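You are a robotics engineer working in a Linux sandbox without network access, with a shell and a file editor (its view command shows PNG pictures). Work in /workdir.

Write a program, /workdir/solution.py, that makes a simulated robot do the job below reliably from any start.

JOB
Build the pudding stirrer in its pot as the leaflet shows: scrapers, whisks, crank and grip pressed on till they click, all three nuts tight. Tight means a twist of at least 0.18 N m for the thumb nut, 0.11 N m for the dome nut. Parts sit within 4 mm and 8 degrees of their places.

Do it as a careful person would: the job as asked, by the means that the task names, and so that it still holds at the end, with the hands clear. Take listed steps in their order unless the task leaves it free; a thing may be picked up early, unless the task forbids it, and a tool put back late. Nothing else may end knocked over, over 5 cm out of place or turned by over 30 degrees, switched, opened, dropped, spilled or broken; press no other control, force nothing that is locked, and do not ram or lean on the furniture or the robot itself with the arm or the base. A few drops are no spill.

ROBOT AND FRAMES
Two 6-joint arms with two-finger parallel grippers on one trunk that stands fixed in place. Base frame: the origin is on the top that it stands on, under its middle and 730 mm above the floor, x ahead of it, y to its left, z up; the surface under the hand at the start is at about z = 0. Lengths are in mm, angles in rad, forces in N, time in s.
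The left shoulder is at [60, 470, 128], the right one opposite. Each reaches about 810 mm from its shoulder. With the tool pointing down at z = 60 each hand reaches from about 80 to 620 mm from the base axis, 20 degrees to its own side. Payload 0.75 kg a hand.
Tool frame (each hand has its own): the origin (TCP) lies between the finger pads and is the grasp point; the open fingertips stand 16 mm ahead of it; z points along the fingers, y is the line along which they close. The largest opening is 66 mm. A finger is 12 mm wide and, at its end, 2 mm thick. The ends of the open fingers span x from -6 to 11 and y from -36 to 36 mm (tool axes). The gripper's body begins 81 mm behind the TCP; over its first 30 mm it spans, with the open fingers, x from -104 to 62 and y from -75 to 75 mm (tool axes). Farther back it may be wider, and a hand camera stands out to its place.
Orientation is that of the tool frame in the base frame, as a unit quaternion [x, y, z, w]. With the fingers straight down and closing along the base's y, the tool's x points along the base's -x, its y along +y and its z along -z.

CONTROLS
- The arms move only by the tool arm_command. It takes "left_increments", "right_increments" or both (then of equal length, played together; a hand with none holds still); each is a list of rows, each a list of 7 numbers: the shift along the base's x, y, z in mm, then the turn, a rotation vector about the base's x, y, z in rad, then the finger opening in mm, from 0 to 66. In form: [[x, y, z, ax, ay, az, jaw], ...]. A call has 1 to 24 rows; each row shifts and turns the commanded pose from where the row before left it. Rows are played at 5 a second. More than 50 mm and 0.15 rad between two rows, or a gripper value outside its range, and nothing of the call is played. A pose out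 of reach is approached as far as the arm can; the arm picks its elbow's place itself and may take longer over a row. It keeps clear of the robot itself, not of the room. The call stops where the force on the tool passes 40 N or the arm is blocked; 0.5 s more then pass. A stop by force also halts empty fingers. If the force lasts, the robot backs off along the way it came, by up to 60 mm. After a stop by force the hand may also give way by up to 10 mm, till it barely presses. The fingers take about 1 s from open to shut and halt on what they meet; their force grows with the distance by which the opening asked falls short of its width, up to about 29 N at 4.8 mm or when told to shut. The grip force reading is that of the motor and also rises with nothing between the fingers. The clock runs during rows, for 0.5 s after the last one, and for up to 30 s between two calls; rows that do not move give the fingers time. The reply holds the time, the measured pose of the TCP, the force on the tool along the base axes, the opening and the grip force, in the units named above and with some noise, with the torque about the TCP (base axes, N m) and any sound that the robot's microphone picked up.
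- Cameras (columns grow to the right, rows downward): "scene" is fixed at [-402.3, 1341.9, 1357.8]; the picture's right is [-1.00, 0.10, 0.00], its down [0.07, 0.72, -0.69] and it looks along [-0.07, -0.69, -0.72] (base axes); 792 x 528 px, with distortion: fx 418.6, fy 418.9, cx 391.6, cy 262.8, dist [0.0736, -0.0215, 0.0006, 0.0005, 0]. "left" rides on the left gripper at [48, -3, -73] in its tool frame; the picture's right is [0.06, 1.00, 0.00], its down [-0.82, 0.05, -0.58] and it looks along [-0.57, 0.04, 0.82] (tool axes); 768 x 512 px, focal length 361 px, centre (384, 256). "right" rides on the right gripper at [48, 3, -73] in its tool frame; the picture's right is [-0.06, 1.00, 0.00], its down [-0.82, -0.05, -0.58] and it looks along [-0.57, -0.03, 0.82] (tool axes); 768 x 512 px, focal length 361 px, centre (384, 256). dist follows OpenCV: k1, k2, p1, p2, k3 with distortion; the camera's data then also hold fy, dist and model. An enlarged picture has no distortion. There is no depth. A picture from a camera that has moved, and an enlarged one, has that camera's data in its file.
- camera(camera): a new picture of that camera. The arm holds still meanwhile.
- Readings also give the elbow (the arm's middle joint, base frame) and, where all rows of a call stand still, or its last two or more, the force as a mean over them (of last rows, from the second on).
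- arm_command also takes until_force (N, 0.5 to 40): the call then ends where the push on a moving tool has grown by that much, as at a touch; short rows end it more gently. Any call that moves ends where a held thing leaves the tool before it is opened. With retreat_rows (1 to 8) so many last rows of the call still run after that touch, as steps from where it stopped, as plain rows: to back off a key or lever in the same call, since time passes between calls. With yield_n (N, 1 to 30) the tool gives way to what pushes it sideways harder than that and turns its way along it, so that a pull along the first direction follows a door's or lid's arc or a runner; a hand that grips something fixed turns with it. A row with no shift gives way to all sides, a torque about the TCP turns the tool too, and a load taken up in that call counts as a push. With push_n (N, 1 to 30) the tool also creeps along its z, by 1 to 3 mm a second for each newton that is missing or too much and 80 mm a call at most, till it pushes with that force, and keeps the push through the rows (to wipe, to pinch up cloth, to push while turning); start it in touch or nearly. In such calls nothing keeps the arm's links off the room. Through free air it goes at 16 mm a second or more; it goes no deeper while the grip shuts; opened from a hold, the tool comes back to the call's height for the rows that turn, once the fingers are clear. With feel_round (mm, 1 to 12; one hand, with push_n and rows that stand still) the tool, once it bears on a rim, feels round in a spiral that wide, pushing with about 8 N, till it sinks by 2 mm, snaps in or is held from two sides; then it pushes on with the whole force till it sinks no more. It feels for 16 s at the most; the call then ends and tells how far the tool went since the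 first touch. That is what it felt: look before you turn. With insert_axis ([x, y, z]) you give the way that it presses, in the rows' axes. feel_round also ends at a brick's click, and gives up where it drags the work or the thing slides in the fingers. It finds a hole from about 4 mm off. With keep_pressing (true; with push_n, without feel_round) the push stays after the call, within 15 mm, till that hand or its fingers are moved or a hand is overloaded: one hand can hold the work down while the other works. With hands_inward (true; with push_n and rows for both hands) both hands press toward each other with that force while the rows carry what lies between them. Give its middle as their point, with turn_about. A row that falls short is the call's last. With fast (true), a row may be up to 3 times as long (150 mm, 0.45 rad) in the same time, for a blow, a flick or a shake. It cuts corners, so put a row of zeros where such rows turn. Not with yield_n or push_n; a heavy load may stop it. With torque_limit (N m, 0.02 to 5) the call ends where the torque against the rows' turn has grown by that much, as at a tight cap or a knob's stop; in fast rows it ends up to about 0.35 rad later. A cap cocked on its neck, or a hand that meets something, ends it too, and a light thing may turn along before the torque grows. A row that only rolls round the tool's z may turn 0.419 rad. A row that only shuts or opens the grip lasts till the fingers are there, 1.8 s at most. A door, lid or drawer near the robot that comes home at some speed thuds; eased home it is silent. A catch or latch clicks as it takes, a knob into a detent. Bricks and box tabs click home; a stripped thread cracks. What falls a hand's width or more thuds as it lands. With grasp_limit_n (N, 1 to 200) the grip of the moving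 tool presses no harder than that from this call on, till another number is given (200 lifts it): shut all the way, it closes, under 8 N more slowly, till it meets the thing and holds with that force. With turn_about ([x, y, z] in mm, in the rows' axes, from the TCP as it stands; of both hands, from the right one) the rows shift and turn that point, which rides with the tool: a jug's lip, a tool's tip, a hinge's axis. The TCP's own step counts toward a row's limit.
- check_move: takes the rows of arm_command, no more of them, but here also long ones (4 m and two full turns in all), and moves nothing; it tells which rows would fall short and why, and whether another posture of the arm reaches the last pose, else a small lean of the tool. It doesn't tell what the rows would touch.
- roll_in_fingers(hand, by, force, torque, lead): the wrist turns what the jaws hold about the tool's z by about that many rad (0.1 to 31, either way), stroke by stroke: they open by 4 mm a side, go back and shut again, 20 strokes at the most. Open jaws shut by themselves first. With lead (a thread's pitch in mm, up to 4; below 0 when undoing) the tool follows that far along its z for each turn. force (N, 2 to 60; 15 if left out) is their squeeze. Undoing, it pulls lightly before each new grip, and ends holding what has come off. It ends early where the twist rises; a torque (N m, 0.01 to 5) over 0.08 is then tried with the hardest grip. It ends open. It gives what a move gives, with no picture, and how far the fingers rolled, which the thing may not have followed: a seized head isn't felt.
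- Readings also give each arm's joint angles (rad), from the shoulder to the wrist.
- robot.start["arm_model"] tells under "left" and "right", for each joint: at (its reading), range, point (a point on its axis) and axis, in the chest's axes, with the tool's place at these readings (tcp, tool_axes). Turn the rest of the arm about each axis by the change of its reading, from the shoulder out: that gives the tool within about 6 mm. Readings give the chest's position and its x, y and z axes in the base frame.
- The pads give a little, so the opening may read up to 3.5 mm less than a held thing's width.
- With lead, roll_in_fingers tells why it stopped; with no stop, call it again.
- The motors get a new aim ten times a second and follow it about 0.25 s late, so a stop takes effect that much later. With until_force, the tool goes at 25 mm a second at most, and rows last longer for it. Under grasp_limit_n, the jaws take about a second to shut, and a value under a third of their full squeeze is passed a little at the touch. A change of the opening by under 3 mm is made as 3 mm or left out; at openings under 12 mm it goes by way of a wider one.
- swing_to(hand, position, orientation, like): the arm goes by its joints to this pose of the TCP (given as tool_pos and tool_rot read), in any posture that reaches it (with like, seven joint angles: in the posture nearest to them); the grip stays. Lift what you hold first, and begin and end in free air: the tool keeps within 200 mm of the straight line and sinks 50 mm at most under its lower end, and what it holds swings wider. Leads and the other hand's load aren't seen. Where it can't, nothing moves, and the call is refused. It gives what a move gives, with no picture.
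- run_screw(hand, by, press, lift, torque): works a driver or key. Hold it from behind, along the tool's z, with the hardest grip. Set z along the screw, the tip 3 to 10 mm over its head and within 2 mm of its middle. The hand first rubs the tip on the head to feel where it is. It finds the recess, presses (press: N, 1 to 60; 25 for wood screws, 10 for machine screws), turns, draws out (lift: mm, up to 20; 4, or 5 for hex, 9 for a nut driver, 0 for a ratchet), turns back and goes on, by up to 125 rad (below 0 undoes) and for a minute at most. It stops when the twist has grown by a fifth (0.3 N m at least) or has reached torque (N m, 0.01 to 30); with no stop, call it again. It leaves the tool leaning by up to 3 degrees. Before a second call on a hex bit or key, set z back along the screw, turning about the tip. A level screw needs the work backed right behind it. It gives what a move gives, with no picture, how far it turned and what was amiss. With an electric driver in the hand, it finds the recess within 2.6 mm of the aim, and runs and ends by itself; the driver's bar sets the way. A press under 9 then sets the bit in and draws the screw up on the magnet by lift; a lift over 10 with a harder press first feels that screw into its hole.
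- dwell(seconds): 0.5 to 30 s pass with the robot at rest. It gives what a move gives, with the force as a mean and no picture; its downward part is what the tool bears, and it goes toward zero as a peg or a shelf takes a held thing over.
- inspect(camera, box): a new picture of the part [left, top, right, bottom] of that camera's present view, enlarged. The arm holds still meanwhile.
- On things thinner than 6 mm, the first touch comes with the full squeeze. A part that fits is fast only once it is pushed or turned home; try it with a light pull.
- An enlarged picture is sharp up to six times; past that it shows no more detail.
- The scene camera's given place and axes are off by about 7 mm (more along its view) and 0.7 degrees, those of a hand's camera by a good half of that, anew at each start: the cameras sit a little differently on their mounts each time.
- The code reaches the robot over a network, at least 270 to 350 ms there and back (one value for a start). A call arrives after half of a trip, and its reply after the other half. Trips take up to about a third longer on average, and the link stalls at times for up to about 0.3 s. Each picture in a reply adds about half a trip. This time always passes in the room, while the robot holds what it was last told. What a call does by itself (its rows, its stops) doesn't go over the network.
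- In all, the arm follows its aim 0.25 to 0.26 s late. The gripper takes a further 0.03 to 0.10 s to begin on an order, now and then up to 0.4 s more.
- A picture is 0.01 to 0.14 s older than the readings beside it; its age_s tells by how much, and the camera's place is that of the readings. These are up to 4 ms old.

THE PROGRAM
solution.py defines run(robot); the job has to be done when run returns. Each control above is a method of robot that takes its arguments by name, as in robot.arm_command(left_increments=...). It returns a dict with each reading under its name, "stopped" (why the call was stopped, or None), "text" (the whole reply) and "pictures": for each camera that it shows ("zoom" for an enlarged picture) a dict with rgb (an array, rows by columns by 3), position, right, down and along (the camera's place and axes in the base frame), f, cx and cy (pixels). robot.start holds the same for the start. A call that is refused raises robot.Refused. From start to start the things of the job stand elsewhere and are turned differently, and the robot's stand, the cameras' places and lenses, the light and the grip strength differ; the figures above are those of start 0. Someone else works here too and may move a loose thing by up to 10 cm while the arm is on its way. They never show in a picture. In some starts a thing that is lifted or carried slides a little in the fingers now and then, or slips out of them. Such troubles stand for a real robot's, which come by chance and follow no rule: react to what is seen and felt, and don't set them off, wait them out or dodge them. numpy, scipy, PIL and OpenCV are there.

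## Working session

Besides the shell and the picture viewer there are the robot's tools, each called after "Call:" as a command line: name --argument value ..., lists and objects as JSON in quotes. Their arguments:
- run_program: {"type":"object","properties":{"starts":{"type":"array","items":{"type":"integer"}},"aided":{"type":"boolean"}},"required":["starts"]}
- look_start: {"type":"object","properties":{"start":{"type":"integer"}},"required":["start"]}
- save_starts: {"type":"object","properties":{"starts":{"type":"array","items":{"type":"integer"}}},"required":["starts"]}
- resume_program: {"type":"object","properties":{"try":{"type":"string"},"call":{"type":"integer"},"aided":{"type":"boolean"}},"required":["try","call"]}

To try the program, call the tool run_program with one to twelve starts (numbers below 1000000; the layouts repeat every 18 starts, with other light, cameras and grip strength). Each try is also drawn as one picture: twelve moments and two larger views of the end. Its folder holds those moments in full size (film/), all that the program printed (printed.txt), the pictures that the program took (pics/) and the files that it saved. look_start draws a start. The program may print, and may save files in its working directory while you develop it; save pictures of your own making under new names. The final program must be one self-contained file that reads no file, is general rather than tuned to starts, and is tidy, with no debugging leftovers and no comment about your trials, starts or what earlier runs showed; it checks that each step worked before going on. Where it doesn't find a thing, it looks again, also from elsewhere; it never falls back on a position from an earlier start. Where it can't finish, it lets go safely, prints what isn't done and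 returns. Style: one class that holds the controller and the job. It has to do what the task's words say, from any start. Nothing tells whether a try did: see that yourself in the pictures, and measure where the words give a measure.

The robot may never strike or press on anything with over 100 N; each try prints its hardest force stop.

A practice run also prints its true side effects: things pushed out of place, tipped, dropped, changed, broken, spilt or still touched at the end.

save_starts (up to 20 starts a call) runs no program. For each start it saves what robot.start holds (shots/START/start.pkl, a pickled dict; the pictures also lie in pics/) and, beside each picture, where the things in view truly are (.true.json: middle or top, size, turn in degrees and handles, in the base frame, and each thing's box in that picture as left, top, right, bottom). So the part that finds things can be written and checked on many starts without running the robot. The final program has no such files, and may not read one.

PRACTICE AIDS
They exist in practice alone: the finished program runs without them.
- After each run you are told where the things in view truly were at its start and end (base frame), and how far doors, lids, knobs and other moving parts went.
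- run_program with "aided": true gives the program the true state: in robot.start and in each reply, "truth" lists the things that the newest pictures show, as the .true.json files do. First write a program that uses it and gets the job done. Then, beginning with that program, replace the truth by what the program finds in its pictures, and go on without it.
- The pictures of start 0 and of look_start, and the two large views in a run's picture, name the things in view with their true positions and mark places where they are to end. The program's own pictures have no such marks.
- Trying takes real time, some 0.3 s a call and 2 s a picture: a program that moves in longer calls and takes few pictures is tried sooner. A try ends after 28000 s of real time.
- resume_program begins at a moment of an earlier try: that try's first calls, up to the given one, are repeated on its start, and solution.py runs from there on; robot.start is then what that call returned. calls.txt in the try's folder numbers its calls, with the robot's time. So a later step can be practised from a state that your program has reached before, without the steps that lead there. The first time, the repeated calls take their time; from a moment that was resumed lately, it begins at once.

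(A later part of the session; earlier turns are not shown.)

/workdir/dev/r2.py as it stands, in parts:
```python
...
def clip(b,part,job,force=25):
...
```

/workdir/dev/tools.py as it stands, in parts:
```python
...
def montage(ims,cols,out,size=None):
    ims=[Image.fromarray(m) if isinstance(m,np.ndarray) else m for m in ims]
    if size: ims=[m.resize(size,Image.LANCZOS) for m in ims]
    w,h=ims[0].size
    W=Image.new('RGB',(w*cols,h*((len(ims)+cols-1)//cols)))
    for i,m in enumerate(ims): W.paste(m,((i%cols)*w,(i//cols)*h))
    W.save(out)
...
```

Call:
run_program --starts '[5020,5021,5022,5023,5024,5025,5026,5027,5028,5029]'

```text
start 5020: the program ran to its end; ended at 3127 s after 1428 calls; force stops 0; side effects: none; picture: runs/062_start5020/film.png
truly, at the start (base frame, mm): stirring pot middle [377.0, 115.0, 52.0], turned -92.0 degrees; stirrer paddle middle [435.0, 390.0, 71.0], turned -45.0 degrees; half lid middle [410.0, -176.0, 22.0], turned 3.0 degrees; half lid middle [507.0, -325.0, 23.0], turned -65.0 degrees; wooden bridge middle [350.0, -95.0, 24.0], turned 3.0 degrees; shaft bush middle [244.0, -297.0, 21.0], turned -145.0 degrees; pot scraper middle [266.0, 579.0, 7.0], turned 21.0 degrees; whisk cage middle [278.0, 452.0, 27.0], turned -108.0 degrees; thumb nut middle [330.0, 330.0, 17.0], turned -90.0 degrees; pot scraper middle [222.0, 572.0, 7.0], turned 56.0 degrees; whisk cage middle [356.0, 559.0, 18.0], turned 77.0 degrees; stirrer crank middle [286.0, -196.0, 27.0], turned -87.0 degrees; dome nut middle [371.0, -345.0, 15.0], turned 7.0 degrees; wooden grip middle [190.0, -361.0, 12.0], turned -167.0 degrees; bridge board middle [356.0, -195.0, 9.0], turned -87.0 degrees; paddle board middle [365.0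, 410.0, 5.0], turned -90.0 degrees
truly, at the end (base frame, mm): stirring pot middle [180.0, 24.0, 52.0], turned -93.0 degrees; stirrer paddle middle [181.0, 23.0, 66.0], turned -95.0 degrees; half lid middle [128.0, 25.0, 86.0], turned 87.0 degrees; half lid middle [232.0, 20.0, 86.0], turned -93.0 degrees; wooden bridge middle [179.0, 24.0, 86.0], turned 87.0 degrees; shaft bush middle [180.0, 24.0, 92.0], turned -80.0 degrees; pot scraper middle [187.0, 83.0, 38.0], turned 85.0 degrees; whisk cage middle [135.0, 28.0, 41.0], turned 28.0 degrees; thumb nut middle [186.0, 127.0, 99.0], turned -23.0 degrees; whisk cage middle [227.0, 19.0, 41.0], turned 9.0 degrees; thumb nut middle [174.0, -80.0, 99.0], turned -147.0 degrees; stirrer crank middle [178.0, -4.0, 119.0], turned -95.0 degrees; dome nut middle [181.0, 23.0, 127.0], turned 112.0 degrees; wooden grip middle [176.0, -35.0, 132.0], turned -122.0 degrees; paddle board middle [365.0, 410.0, 5.0], turned -90.0 degrees; bridge board middle [355.0, -195.0, 9.0], turned -87.0 degrees
   120 s  calibrated on 103 pairs of pictures to 0.32 px
   306 s  pot: done
   432 s  paddle: done
   560 s  scraper: done
   745 s  scraper: done
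   915 s  whisk: done
  1040 s  whisk: done
  1140 s  bridge: done
  1284 s  bush: done
  1669 s  thumb nut: done
  2050 s  thumb nut: done
  2195 s  lid: done
  2299 s  lid: done
  2444 s  crank: done
  2894 s  dome nut: done
  3012 s  grip: done
  3119 s  crank's turn: done
  3127 s  the stirrer is built

start 5021: the program ran to its end; ended at 2805 s after 1336 calls; force stops 0; side effects: none; picture: runs/062_start5021/film.png
truly, at the start (base frame, mm): stirring pot middle [406.0, 123.0, 52.0], turned -86.0 degrees; stirrer paddle middle [435.0, 390.0, 71.0], turned -45.0 degrees; half lid middle [420.0, -174.0, 22.0], turned 0.0 degrees; half lid middle [475.0, -305.0, 22.0], turned 12.0 degrees; wooden bridge middle [365.0, -90.0, 24.0], turned 0.0 degrees; shaft bush middle [322.0, -379.0, 11.0], turned -59.0 degrees; pot scraper middle [182.0, 252.0, 7.0], turned 97.0 degrees; whisk cage middle [330.0, 410.0, 41.0], turned -90.0 degrees; thumb nut middle [330.0, 330.0, 17.0], turned -90.0 degrees; pot scraper middle [246.0, 287.0, 17.0], turned -118.0 degrees; whisk cage middle [292.0, 571.0, 17.0], turned 156.0 degrees; thumb nut middle [220.0, 531.0, 17.0], turned -30.0 degrees; stirrer crank middle [295.0, -188.0, 27.0], turned -90.0 degrees; dome nut middle [345.0, -327.0, 20.0], turned 168.0 degrees; wooden grip middle [170.0, -109.0, 12.0], turned -104.0 degrees; bridge board middle [365.0, -190.0, 9.0], turned -90.0 degrees
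truly, at the end (base frame, mm): stirring pot middle [176.0, 41.0, 52.0], turned -87.0 degrees; stirrer paddle middle [177.0, 40.0, 66.0], turned -89.0 degrees; half lid middle [228.0, 44.0, 86.0], turned -87.0 degrees; half lid middle [123.0, 39.0, 86.0], turned 94.0 degrees; wooden bridge middle [175.0, 40.0, 86.0], turned 93.0 degrees; shaft bush middle [176.0, 40.0, 92.0], turned 35.0 degrees; pot scraper middle [176.0, 100.0, 38.0], turned -88.0 degrees; whisk cage middle [223.0, 41.0, 41.0], turned -93.0 degrees; thumb nut middle [170.0, 145.0, 99.0], turned -175.0 degrees; whisk cage middle [131.0, 39.0, 41.0], turned 73.0 degrees; thumb nut middle [181.0, -63.0, 99.0], turned -24.0 degrees; stirrer crank middle [178.0, 12.0, 119.0], turned -89.0 degrees; dome nut middle [177.0, 40.0, 127.0], turned -165.0 degrees; wooden grip middle [179.0, -19.0, 132.0], turned -20.0 degrees; paddle board middle [365.0, 410.0, 5.0], turned -90.0 degrees; bridge board middle [365.0, -190.0, 9.0], turned -90.0 degrees
   120 s  calibrated on 103 pairs of pictures to 0.33 px
   350 s  pot: done
   435 s  paddle: done
   548 s  scraper: done
   659 s  scraper: done
   788 s  whisk: done
   875 s  whisk: done
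   966 s  bridge: done
  1087 s  bush: done
  1437 s  thumb nut: done
  1829 s  thumb nut: done
  1983 s  lid: done
  2079 s  lid: done
  2220 s  crank: done
  2592 s  dome nut: done
  2720 s  grip: done
  2795 s  crank's turn: done
  2805 s  the stirrer is built

start 5022: the program ran to its end; ended at 3047 s after 1372 calls; force stops 0; side effects: none; picture: runs/062_start5022/film.png
truly, at the start (base frame, mm): stirring pot middle [404.0, 119.0, 52.0], turned -88.0 degrees; stirrer paddle middle [435.0, 390.0, 71.0], turned -45.0 degrees; half lid middle [424.0, -177.0, 22.0], turned 0.0 degrees; half lid middle [494.0, -340.0, 21.0], turned 131.0 degrees; wooden bridge middle [370.0, -92.0, 24.0], turned 0.0 degrees; shaft bush middle [314.0, -388.0, 11.0], turned -147.0 degrees; pot scraper middle [240.0, 444.0, 17.0], turned -31.0 degrees; whisk cage middle [330.0, 410.0, 41.0], turned -90.0 degrees; thumb nut middle [330.0, 330.0, 17.0], turned -90.0 degrees; pot scraper middle [227.0, 253.0, 7.0], turned -103.0 degrees; whisk cage middle [295.0, 540.0, 27.0], turned -5.0 degrees; thumb nut middle [248.0, 306.0, 17.0], turned -25.0 degrees; stirrer crank middle [299.0, -190.0, 27.0], turned -90.0 degrees; dome nut middle [181.0, -313.0, 10.0], turned 26.0 degrees; wooden grip middle [379.0, -319.0, 22.0], turned 104.0 degrees; bridge board middle [369.0, -192.0, 9.0], turned -90.0 degrees
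truly, at the end (base frame, mm): stirring pot middle [165.0, 41.0, 52.0], turned -87.0 degrees; stirrer paddle middle [166.0, 39.0, 66.0], turned -89.0 degrees; half lid middle [219.0, 44.0, 86.0], turned -87.0 degrees; half lid middle [114.0, 40.0, 86.0], turned 93.0 degrees; wooden bridge middle [165.0, 40.0, 86.0], turned 93.0 degrees; shaft bush middle [166.0, 39.0, 92.0], turned -3.0 degrees; thumb nut middle [161.0, 145.0, 99.0], turned -95.0 degrees; thumb nut middle [170.0, -63.0, 99.0], turned -129.0 degrees; stirrer crank middle [167.0, 11.0, 119.0], turned -89.0 degrees; dome nut middle [166.0, 39.0, 127.0], turned 85.0 degrees; wooden grip middle [168.0, -20.0, 132.0], turned 150.0 degrees; paddle board middle [365.0, 410.0, 5.0], turned -90.0 degrees; bridge board middle [369.0, -192.0, 9.0], turned -90.0 degrees
   133 s  calibrated on 103 pairs of pictures to 0.35 px
   304 s  pot: done
   401 s  paddle: done
   530 s  scraper: done
   653 s  scraper: done
   795 s  whisk: done
   901 s  whisk: done
  1000 s  bridge: done
  1164 s  bush: done
  1575 s  thumb nut: done
  1984 s  thumb nut: done
  2146 s  lid: done
  2264 s  lid: done
  2422 s  crank: done
  2810 s  dome nut: done
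  2948 s  grip: done
  3040 s  crank's turn: done
  3047 s  the stirrer is built

start 5023: the program ran to its end; ended at 3082 s after 1387 calls; force stops 0; side effects: none; picture: runs/062_start5023/film.png
truly, at the start (base frame, mm): stirring pot middle [365.0, 115.0, 52.0], turned -90.0 degrees; stirrer paddle middle [435.0, 390.0, 71.0], turned -45.0 degrees; half lid middle [414.0, -162.0, 22.0], turned 1.0 degrees; half lid middle [449.0, -313.0, 22.0], turned -82.0 degrees; wooden bridge middle [357.0, -78.0, 24.0], turned 1.0 degrees; shaft bush middle [279.0, -368.0, 11.0], turned -145.0 degrees; pot scraper middle [252.0, 476.0, 17.0], turned -36.0 degrees; whisk cage middle [330.0, 410.0, 41.0], turned -90.0 degrees; thumb nut middle [291.0, 342.0, 17.0], turned 35.0 degrees; pot scraper middle [283.0, 299.0, 17.0], turned 156.0 degrees; whisk cage middle [324.0, 563.0, 17.0], turned 31.0 degrees; thumb nut middle [160.0, 261.0, 7.0], turned -101.0 degrees; stirrer crank middle [289.0, -178.0, 27.0], turned -89.0 degrees; wooden grip middle [631.0, -236.0, 12.0], turned -21.0 degrees; bridge board middle [359.0, -178.0, 9.0], turned -89.0 degrees; paddle board middle [365.0, 410.0, 5.0], turned -90.0 degrees
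truly, at the end (base frame, mm): stirring pot middle [172.0, 51.0, 52.0], turned -89.0 degrees; stirrer paddle middle [172.0, 52.0, 66.0], turned -91.0 degrees; half lid middle [120.0, 52.0, 86.0], turned 90.0 degrees; half lid middle [225.0, 52.0, 86.0], turned -89.0 degrees; wooden bridge middle [171.0, 52.0, 86.0], turned 91.0 degrees; shaft bush middle [172.0, 52.0, 92.0], turned -170.0 degrees; whisk cage middle [218.0, 51.0, 41.0], turned -74.0 degrees; thumb nut middle [171.0, 155.0, 99.0], turned -53.0 degrees; pot scraper middle [173.0, 112.0, 38.0], turned -91.0 degrees; thumb nut middle [173.0, -53.0, 99.0], turned -40.0 degrees; stirrer crank middle [172.0, 24.0, 119.0], turned -91.0 degrees; dome nut middle [172.0, 52.0, 127.0], turned -57.0 degrees; wooden grip middle [171.0, -7.0, 132.0], turned 62.0 degrees; paddle board middle [365.0, 410.0, 5.0], turned -90.0 degrees; bridge board middle [359.0, -178.0, 9.0], turned -89.0 degrees
   122 s  calibrated on 103 pairs of pictures to 0.28 px
   294 s  pot: done
   391 s  paddle: done
   513 s  scraper: done
   717 s  scraper: done
   854 s  whisk: done
   955 s  whisk: done
  1042 s  bridge: done
  1173 s  bush: done
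  1560 s  thumb nut: done
  2005 s  thumb nut: done
  2158 s  lid: done
  2273 s  lid: done
  2426 s  crank: done
  2840 s  dome nut: done
  2994 s  grip: done
  3073 s  crank's turn: done
  3082 s  the stirrer is built

start 5024: the program ran to its end; ended at 2821 s after 1369 calls; force stops 0; side effects: none; picture: runs/062_start5024/film.png
truly, at the start (base frame, mm): stirring pot middle [365.0, -85.0, 52.0], turned -90.0 degrees; stirrer paddle middle [435.0, 190.0, 71.0], turned -45.0 degrees; half lid middle [420.0, -374.0, 22.0], turned 0.0 degrees; half lid middle [489.0, -479.0, 22.0], turned -174.0 degrees; wooden bridge middle [365.0, -290.0, 24.0], turned 0.0 degrees; shaft bush middle [360.0, -556.0, 11.0], turned -142.0 degrees; pot scraper middle [357.0, 384.0, 7.0], turned 65.0 degrees; whisk cage middle [330.0, 210.0, 41.0], turned -90.0 degrees; thumb nut middle [330.0, 130.0, 17.0], turned -90.0 degrees; pot scraper middle [226.0, 55.0, 12.0], turned 161.0 degrees; whisk cage middle [151.0, 116.0, 17.0], turned -34.0 degrees; stirrer crank middle [295.0, -388.0, 27.0], turned -90.0 degrees; dome nut middle [440.0, -560.0, 10.0], turned 76.0 degrees; wooden grip middle [243.0, -498.0, 23.0], turned 119.0 degrees; bridge board middle [365.0, -390.0, 9.0], turned -90.0 degrees; paddle board middle [365.0, 210.0, 5.0], turned -90.0 degrees
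truly, at the end (base frame, mm): stirring pot middle [236.0, -20.0, 52.0], turned -94.0 degrees; stirrer paddle middle [237.0, -21.0, 66.0], turned -93.0 degrees; half lid middle [183.0, -19.0, 86.0], turned 86.0 degrees; half lid middle [289.0, -24.0, 86.0], turned -94.0 degrees; wooden bridge middle [235.0, -21.0, 86.0], turned 86.0 degrees; shaft bush middle [236.0, -21.0, 92.0], turned 2.0 degrees; pot scraper middle [240.0, 39.0, 38.0], turned -94.0 degrees; whisk cage middle [191.0, -18.0, 41.0], turned -56.0 degrees; thumb nut middle [243.0, 83.0, 99.0], turned -134.0 degrees; pot scraper middle [233.0, -81.0, 38.0], turned -93.0 degrees; thumb nut middle [229.0, -124.0, 99.0], turned -68.0 degrees; stirrer crank middle [235.0, -49.0, 119.0], turned -93.0 degrees; dome nut middle [237.0, -21.0, 127.0], turned -180.0 degrees; wooden grip middle [234.0, -80.0, 132.0], turned -32.0 degrees; bridge board middle [365.0, -390.0, 9.0], turned -90.0 degrees; paddle board middle [365.0, 210.0, 5.0], turned -90.0 degrees
   120 s  calibrated on 103 pairs of pictures to 0.44 px
   345 s  pot: done
   450 s  paddle: done
   573 s  scraper: done
   664 s  the scraper has been moved
   772 s  scraper: done
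   898 s  whisk: done
   991 s  whisk: done
  1077 s  bridge: done
  1185 s  bush: done
  1558 s  thumb nut: done
  1942 s  thumb nut: done
  2062 s  lid: done
  2135 s  lid: done
  2255 s  crank: done
  2621 s  dome nut: done
  2742 s  grip: done
  2817 s  crank's turn: done
  2821 s  the stirrer is built

start 5025: the program ran to its end; ended at 3041 s after 1404 calls; force stops 0; side effects: none; picture: runs/062_start5025/film.png
truly, at the start (base frame, mm): stirring pot middle [365.0, -35.0, 52.0], turned -90.0 degrees; stirrer paddle middle [435.0, 240.0, 71.0], turned -45.0 degrees; half lid middle [420.0, -324.0, 22.0], turned 0.0 degrees; half lid middle [420.0, -422.0, 22.0], turned 0.0 degrees; wooden bridge middle [365.0, -240.0, 24.0], turned 0.0 degrees; shaft bush middle [335.0, -528.0, 11.0], turned -107.0 degrees; pot scraper middle [493.0, 58.0, 7.0], turned 112.0 degrees; whisk cage middle [330.0, 260.0, 41.0], turned -90.0 degrees; thumb nut middle [330.0, 180.0, 17.0], turned -90.0 degrees; pot scraper middle [342.0, 400.0, 14.0], turned 167.0 degrees; whisk cage middle [175.0, 172.0, 17.0], turned -147.0 degrees; thumb nut middle [313.0, 438.0, 7.0], turned -9.0 degrees; stirrer crank middle [295.0, -338.0, 27.0], turned -90.0 degrees; dome nut middle [253.0, -287.0, 20.0], turned 145.0 degrees; wooden grip middle [419.0, -491.0, 18.0], turned -46.0 degrees; paddle board middle [365.0, 260.0, 5.0], turned -90.0 degrees
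truly, at the end (base frame, mm): stirring pot middle [196.0, -14.0, 52.0], turned -87.0 degrees; stirrer paddle middle [197.0, -14.0, 66.0], turned -89.0 degrees; half lid middle [249.0, -11.0, 86.0], turned -87.0 degrees; half lid middle [143.0, -18.0, 86.0], turned 93.0 degrees; wooden bridge middle [196.0, -15.0, 86.0], turned 93.0 degrees; shaft bush middle [196.0, -15.0, 92.0], turned 37.0 degrees; thumb nut middle [191.0, 90.0, 99.0], turned -128.0 degrees; whisk cage middle [243.0, -13.0, 41.0], turned 59.0 degrees; thumb nut middle [202.0, -118.0, 99.0], turned -28.0 degrees; stirrer crank middle [198.0, -42.0, 119.0], turned -88.0 degrees; dome nut middle [197.0, -14.0, 127.0], turned -180.0 degrees; wooden grip middle [199.0, -73.0, 132.0], turned -93.0 degrees; bridge board middle [365.0, -340.0, 9.0], turned -90.0 degrees; paddle board middle [365.0, 260.0, 5.0], turned -90.0 degrees
   133 s  calibrated on 103 pairs of pictures to 0.40 px
   296 s  pot: done
   417 s  paddle: done
   556 s  scraper: done
   708 s  scraper: done
   855 s  whisk: done
   939 s  whisk: done
  1038 s  bridge: done
  1140 s  the bush has been moved
  1248 s  bush: done
  1663 s  thumb nut: done
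  2062 s  thumb nut: done
  2188 s  lid: done
  2277 s  lid: done
  2431 s  crank: done
  2829 s  dome nut: done
  2960 s  grip: done
  3033 s  crank's turn: done
  3041 s  the stirrer is built

start 5026: the program ran to its end; ended at 3155 s after 1518 calls; force stops 0; side effects: none; picture: runs/062_start5026/film.png
truly, at the start (base frame, mm): stirring pot middle [365.0, 15.0, 52.0], turned -90.0 degrees; stirrer paddle middle [435.0, 290.0, 71.0], turned -45.0 degrees; half lid middle [418.0, -278.0, 22.0], turned 1.0 degrees; half lid middle [409.0, -420.0, 22.0], turned -36.0 degrees; wooden bridge middle [362.0, -194.0, 24.0], turned 1.0 degrees; shaft bush middle [282.0, -473.0, 11.0], turned 106.0 degrees; pot scraper middle [257.0, 437.0, 17.0], turned -4.0 degrees; whisk cage middle [290.0, 349.0, 27.0], turned 33.0 degrees; thumb nut middle [330.0, 230.0, 17.0], turned -90.0 degrees; pot scraper middle [210.0, 171.0, 14.0], turned 178.0 degrees; whisk cage middle [314.0, 475.0, 17.0], turned 62.0 degrees; thumb nut middle [151.0, 200.0, 7.0], turned -124.0 degrees; stirrer crank middle [293.0, -293.0, 27.0], turned -89.0 degrees; dome nut middle [173.0, -413.0, 10.0], turned -164.0 degrees; wooden grip middle [115.0, -254.0, 12.0], turned -160.0 degrees; bridge board middle [363.0, -294.0, 9.0], turned -89.0 degrees
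truly, at the end (base frame, mm): stirring pot middle [174.0, -19.0, 52.0], turned -84.0 degrees; stirrer paddle middle [174.0, -18.0, 66.0], turned -86.0 degrees; half lid middle [226.0, -14.0, 86.0], turned -84.0 degrees; half lid middle [121.0, -24.0, 86.0], turned 95.0 degrees; wooden bridge middle [173.0, -19.0, 86.0], turned 96.0 degrees; shaft bush middle [174.0, -19.0, 92.0], turned 97.0 degrees; pot scraper middle [179.0, -78.0, 38.0], turned -85.0 degrees; whisk cage middle [220.0, -15.0, 41.0], turned 82.0 degrees; thumb nut middle [164.0, 85.0, 99.0], turned 166.0 degrees; thumb nut middle [185.0, -122.0, 99.0], turned -112.0 degrees; stirrer crank middle [177.0, -46.0, 119.0], turned -85.0 degrees; dome nut middle [174.0, -18.0, 127.0], turned 39.0 degrees; wooden grip middle [179.0, -77.0, 132.0], turned 133.0 degrees; bridge board middle [363.0, -294.0, 9.0], turned -89.0 degrees; paddle board middle [365.0, 310.0, 5.0], turned -90.0 degrees
   122 s  calibrated on 101 pairs of pictures to 0.59 px
   340 s  pot: done
   483 s  paddle: done
   533 s  the scraper has slipped out of the fingers
   703 s  scraper: done
   822 s  scraper: done
   955 s  whisk: done
  1068 s  whisk: done
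  1156 s  bridge: done
  1326 s  bush: done
  1770 s  thumb nut: done
  2163 s  thumb nut: done
  2275 s  lid: done
  2354 s  lid: done
  2481 s  crank: done
  2875 s  dome nut: done
  2928 s  the grip has slipped out of the fingers
  3072 s  grip: done
  3151 s  crank's turn: done
  3155 s  the stirrer is built

start 5027: the program ran to its end; ended at 2844 s after 1379 calls; force stops 0; side effects: none; picture: runs/062_start5027/film.png
truly, at the start (base frame, mm): stirring pot middle [371.0, -86.0, 52.0], turned -90.0 degrees; stirrer paddle middle [435.0, 190.0, 71.0], turned -45.0 degrees; half lid middle [420.0, -374.0, 22.0], turned 0.0 degrees; half lid middle [477.0, -554.0, 19.0], turned -14.0 degrees; wooden bridge middle [365.0, -290.0, 24.0], turned 0.0 degrees; shaft bush middle [355.0, -471.0, 21.0], turned 11.0 degrees; pot scraper middle [245.0, 211.0, 17.0], turned 42.0 degrees; whisk cage middle [330.0, 210.0, 41.0], turned -90.0 degrees; thumb nut middle [330.0, 130.0, 17.0], turned -90.0 degrees; pot scraper middle [227.0, 92.0, 17.0], turned -44.0 degrees; thumb nut middle [486.0, -67.0, 7.0], turned -3.0 degrees; stirrer crank middle [295.0, -388.0, 27.0], turned -90.0 degrees; dome nut middle [329.0, -559.0, 10.0], turned -76.0 degrees; wooden grip middle [294.0, -568.0, 12.0], turned -86.0 degrees; bridge board middle [365.0, -390.0, 9.0], turned -90.0 degrees; paddle board middle [365.0, 210.0, 5.0], turned -90.0 degrees
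truly, at the end (base frame, mm): stirring pot middle [196.0, -6.0, 52.0], turned -87.0 degrees; stirrer paddle middle [197.0, -7.0, 66.0], turned -89.0 degrees; half lid middle [142.0, -11.0, 86.0], turned 94.0 degrees; half lid middle [249.0, -5.0, 86.0], turned -87.0 degrees; wooden bridge middle [196.0, -7.0, 86.0], turned 93.0 degrees; shaft bush middle [197.0, -7.0, 92.0], turned 106.0 degrees; thumb nut middle [190.0, 98.0, 99.0], turned -108.0 degrees; whisk cage middle [243.0, -6.0, 41.0], turned 91.0 degrees; thumb nut middle [201.0, -110.0, 99.0], turned 11.0 degrees; stirrer crank middle [198.0, -35.0, 119.0], turned -89.0 degrees; dome nut middle [197.0, -7.0, 127.0], turned -35.0 degrees; wooden grip middle [198.0, -66.0, 132.0], turned 131.0 degrees; bridge board middle [365.0, -390.0, 9.0], turned -90.0 degrees; paddle board middle [365.0, 210.0, 5.0], turned -90.0 degrees
   126 s  calibrated on 100 pairs of pictures to 0.46 px
   406 s  pot: done
   518 s  paddle: done
   573 s  the scraper has slipped out of the fingers
   732 s  scraper: done
   852 s  scraper: done
   965 s  whisk: done
  1056 s  whisk: done
  1136 s  bridge: done
  1235 s  bush: done
  1568 s  thumb nut: done
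  1935 s  thumb nut: done
  2046 s  lid: done
  2134 s  lid: done
  2270 s  crank: done
  2643 s  dome nut: done
  2760 s  grip: done
  2835 s  crank's turn: done
  2843 s  the stirrer is built

start 5028: the program ran to its end; ended at 2844 s after 1379 calls; force stops 0; side effects: none; picture: runs/062_start5028/film.png
truly, at the start (base frame, mm): stirring pot middle [389.0, -81.0, 52.0], turned -90.0 degrees; stirrer paddle middle [435.0, 190.0, 71.0], turned -45.0 degrees; half lid middle [411.0, -369.0, 22.0], turned 2.0 degrees; half lid middle [441.0, -508.0, 22.0], turned -147.0 degrees; wooden bridge middle [353.0, -286.0, 24.0], turned 2.0 degrees; shaft bush middle [320.0, -582.0, 11.0], turned 157.0 degrees; pot scraper middle [318.0, 350.0, 13.0], turned 90.0 degrees; whisk cage middle [330.0, 210.0, 41.0], turned -90.0 degrees; thumb nut middle [330.0, 130.0, 17.0], turned -90.0 degrees; pot scraper middle [230.0, 125.0, 17.0], turned -44.0 degrees; whisk cage middle [259.0, 285.0, 27.0], turned -24.0 degrees; thumb nut middle [259.0, 339.0, 17.0], turned 56.0 degrees; stirrer crank middle [286.0, -387.0, 27.0], turned -88.0 degrees; dome nut middle [187.0, -309.0, 15.0], turned 140.0 degrees; wooden grip middle [275.0, -548.0, 12.0], turned -60.0 degrees; paddle board middle [365.0, 210.0, 5.0], turned -90.0 degrees
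truly, at the end (base frame, mm): stirring pot middle [205.0, -15.0, 52.0], turned -88.0 degrees; stirrer paddle middle [207.0, -15.0, 66.0], turned -89.0 degrees; half lid middle [152.0, -17.0, 86.0], turned 92.0 degrees; half lid middle [258.0, -14.0, 86.0], turned -88.0 degrees; wooden bridge middle [205.0, -15.0, 86.0], turned 92.0 degrees; shaft bush middle [206.0, -15.0, 92.0], turned -103.0 degrees; pot scraper middle [205.0, 45.0, 38.0], turned -89.0 degrees; whisk cage middle [161.0, -16.0, 41.0], turned -46.0 degrees; thumb nut middle [202.0, 89.0, 99.0], turned -65.0 degrees; pot scraper middle [208.0, -75.0, 38.0], turned -88.0 degrees; whisk cage middle [253.0, -14.0, 41.0], turned 18.0 degrees; thumb nut middle [209.0, -118.0, 99.0], turned -156.0 degrees; stirrer crank middle [207.0, -43.0, 119.0], turned -88.0 degrees; dome nut middle [207.0, -15.0, 127.0], turned 102.0 degrees; wooden grip middle [208.0, -74.0, 132.0], turned -100.0 degrees; bridge board middle [356.0, -386.0, 9.0], turned -88.0 degrees
   124 s  calibrated on 103 pairs of pictures to 0.36 px
   337 s  pot: done
   463 s  paddle: done
   562 s  scraper: done
   665 s  scraper: done
   771 s  whisk: done
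   861 s  whisk: done
   954 s  bridge: done
  1072 s  bush: done
  1430 s  thumb nut: done
  1816 s  thumb nut: done
  1934 s  lid: done
  2004 s  lid: done
  2112 s  the crank has been moved
  2264 s  crank: done
  2648 s  dome nut: done
  2761 s  grip: done
  2833 s  crank's turn: done
  2844 s  the stirrer is built

start 5029: the program ran to its end; ended at 2997 s after 1424 calls; force stops 0; side effects: none; picture: runs/062_start5029/film.png
truly, at the start (base frame, mm): stirring pot middle [381.0, 106.0, 52.0], turned -88.0 degrees; stirrer paddle middle [435.0, 390.0, 71.0], turned -45.0 degrees; half lid middle [420.0, -174.0, 22.0], turned 0.0 degrees; half lid middle [420.0, -272.0, 22.0], turned 0.0 degrees; wooden bridge middle [365.0, -90.0, 24.0], turned 0.0 degrees; shaft bush middle [224.0, -322.0, 21.0], turned 170.0 degrees; pot scraper middle [167.0, 322.0, 7.0], turned -6.0 degrees; whisk cage middle [330.0, 410.0, 41.0], turned -90.0 degrees; thumb nut middle [330.0, 330.0, 17.0], turned -90.0 degrees; pot scraper middle [177.0, 253.0, 7.0], turned 102.0 degrees; whisk cage middle [261.0, 532.0, 27.0], turned -163.0 degrees; thumb nut middle [206.0, 565.0, 7.0], turned 172.0 degrees; stirrer crank middle [295.0, -188.0, 27.0], turned -90.0 degrees; dome nut middle [377.0, -371.0, 10.0], turned 58.0 degrees; wooden grip middle [161.0, -113.0, 12.0], turned -122.0 degrees; bridge board middle [365.0, -190.0, 9.0], turned -90.0 degrees
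truly, at the end (base frame, mm): stirring pot middle [174.0, 40.0, 52.0], turned -89.0 degrees; stirrer paddle middle [175.0, 42.0, 66.0], turned -88.0 degrees; half lid middle [225.0, 44.0, 86.0], turned -88.0 degrees; half lid middle [120.0, 39.0, 86.0], turned 92.0 degrees; wooden bridge middle [173.0, 41.0, 86.0], turned 91.0 degrees; shaft bush middle [174.0, 42.0, 92.0], turned -104.0 degrees; whisk cage middle [221.0, 43.0, 41.0], turned -94.0 degrees; thumb nut middle [171.0, 144.0, 99.0], turned -168.0 degrees; whisk cage middle [129.0, 41.0, 41.0], turned 113.0 degrees; thumb nut middle [176.0, -64.0, 99.0], turned 86.0 degrees; stirrer crank middle [176.0, 14.0, 119.0], turned -88.0 degrees; dome nut middle [175.0, 42.0, 127.0], turned 119.0 degrees; wooden grip middle [177.0, -17.0, 132.0], turned 134.0 degrees; paddle board middle [365.0, 410.0, 5.0], turned -90.0 degrees; bridge board middle [365.0, -190.0, 9.0], turned -90.0 degrees
   125 s  calibrated on 103 pairs of pictures to 0.38 px
   338 s  pot: done
   429 s  paddle: done
   529 s  scraper: done
   664 s  scraper: done
   793 s  whisk: done
   893 s  whisk: done
  1002 s  bridge: done
  1138 s  bush: done
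  1496 s  thumb nut: done
  1984 s  thumb nut: done
  2131 s  lid: done
  2250 s  lid: done
  2400 s  crank: done
  2780 s  dome nut: done
  2909 s  grip: done
  2993 s  crank's turn: done
  2997 s  the stirrer is built
```

```bash
cd /workdir && python3 - <<'E'
import sys; sys.path.insert(0,'dev')
from tools import *
print(Image.open('runs/062_start5020/film.png').size, sorted(glob.glob('runs/062_start5020/film/*')))
ims=[]
for s in range(5020,5030):
    f=sorted(glob.glob(f'runs/062_start{s}/pics/*.png'),key=lambda x:int(x.split('/')[-1].split('_')[0]))
    im=np.array(Image.open(f[-4]).convert('RGB')); im=(np.clip(im/max(np.percentile(im,99),60),0,1)**0.7*255).astype(np.uint8); im=cv2.resize(im,(384,256),interpolation=cv2.INTER_AREA); cv2.putText(im,str(s),(3,20),0,.7,(0,255,255),2); ims.append(im)
montage(ims,4,'pics/m3.png')
E
```

```text
(1280, 1000) ['runs/062_start5020/film/00_0s.png', 'runs/062_start5020/film/01_58s.png', 'runs/062_start5020/film/02_158s.png', 'runs/062_start5020/film/03_297s.png', 'runs/062_start5020/film/04_461s.png', 'runs/062_start5020/film/05_712s.png', 'runs/062_start5020/film/06_1081s.png', 'runs/062_start5020/film/07_1337s.png', 'runs/062_start5020/film/08_1651s.png', 'runs/062_start5020/film/09_2030s.png', 'runs/062_start5020/film/10_2772s.png', 'runs/062_start5020/film/11_3127s.png']
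```

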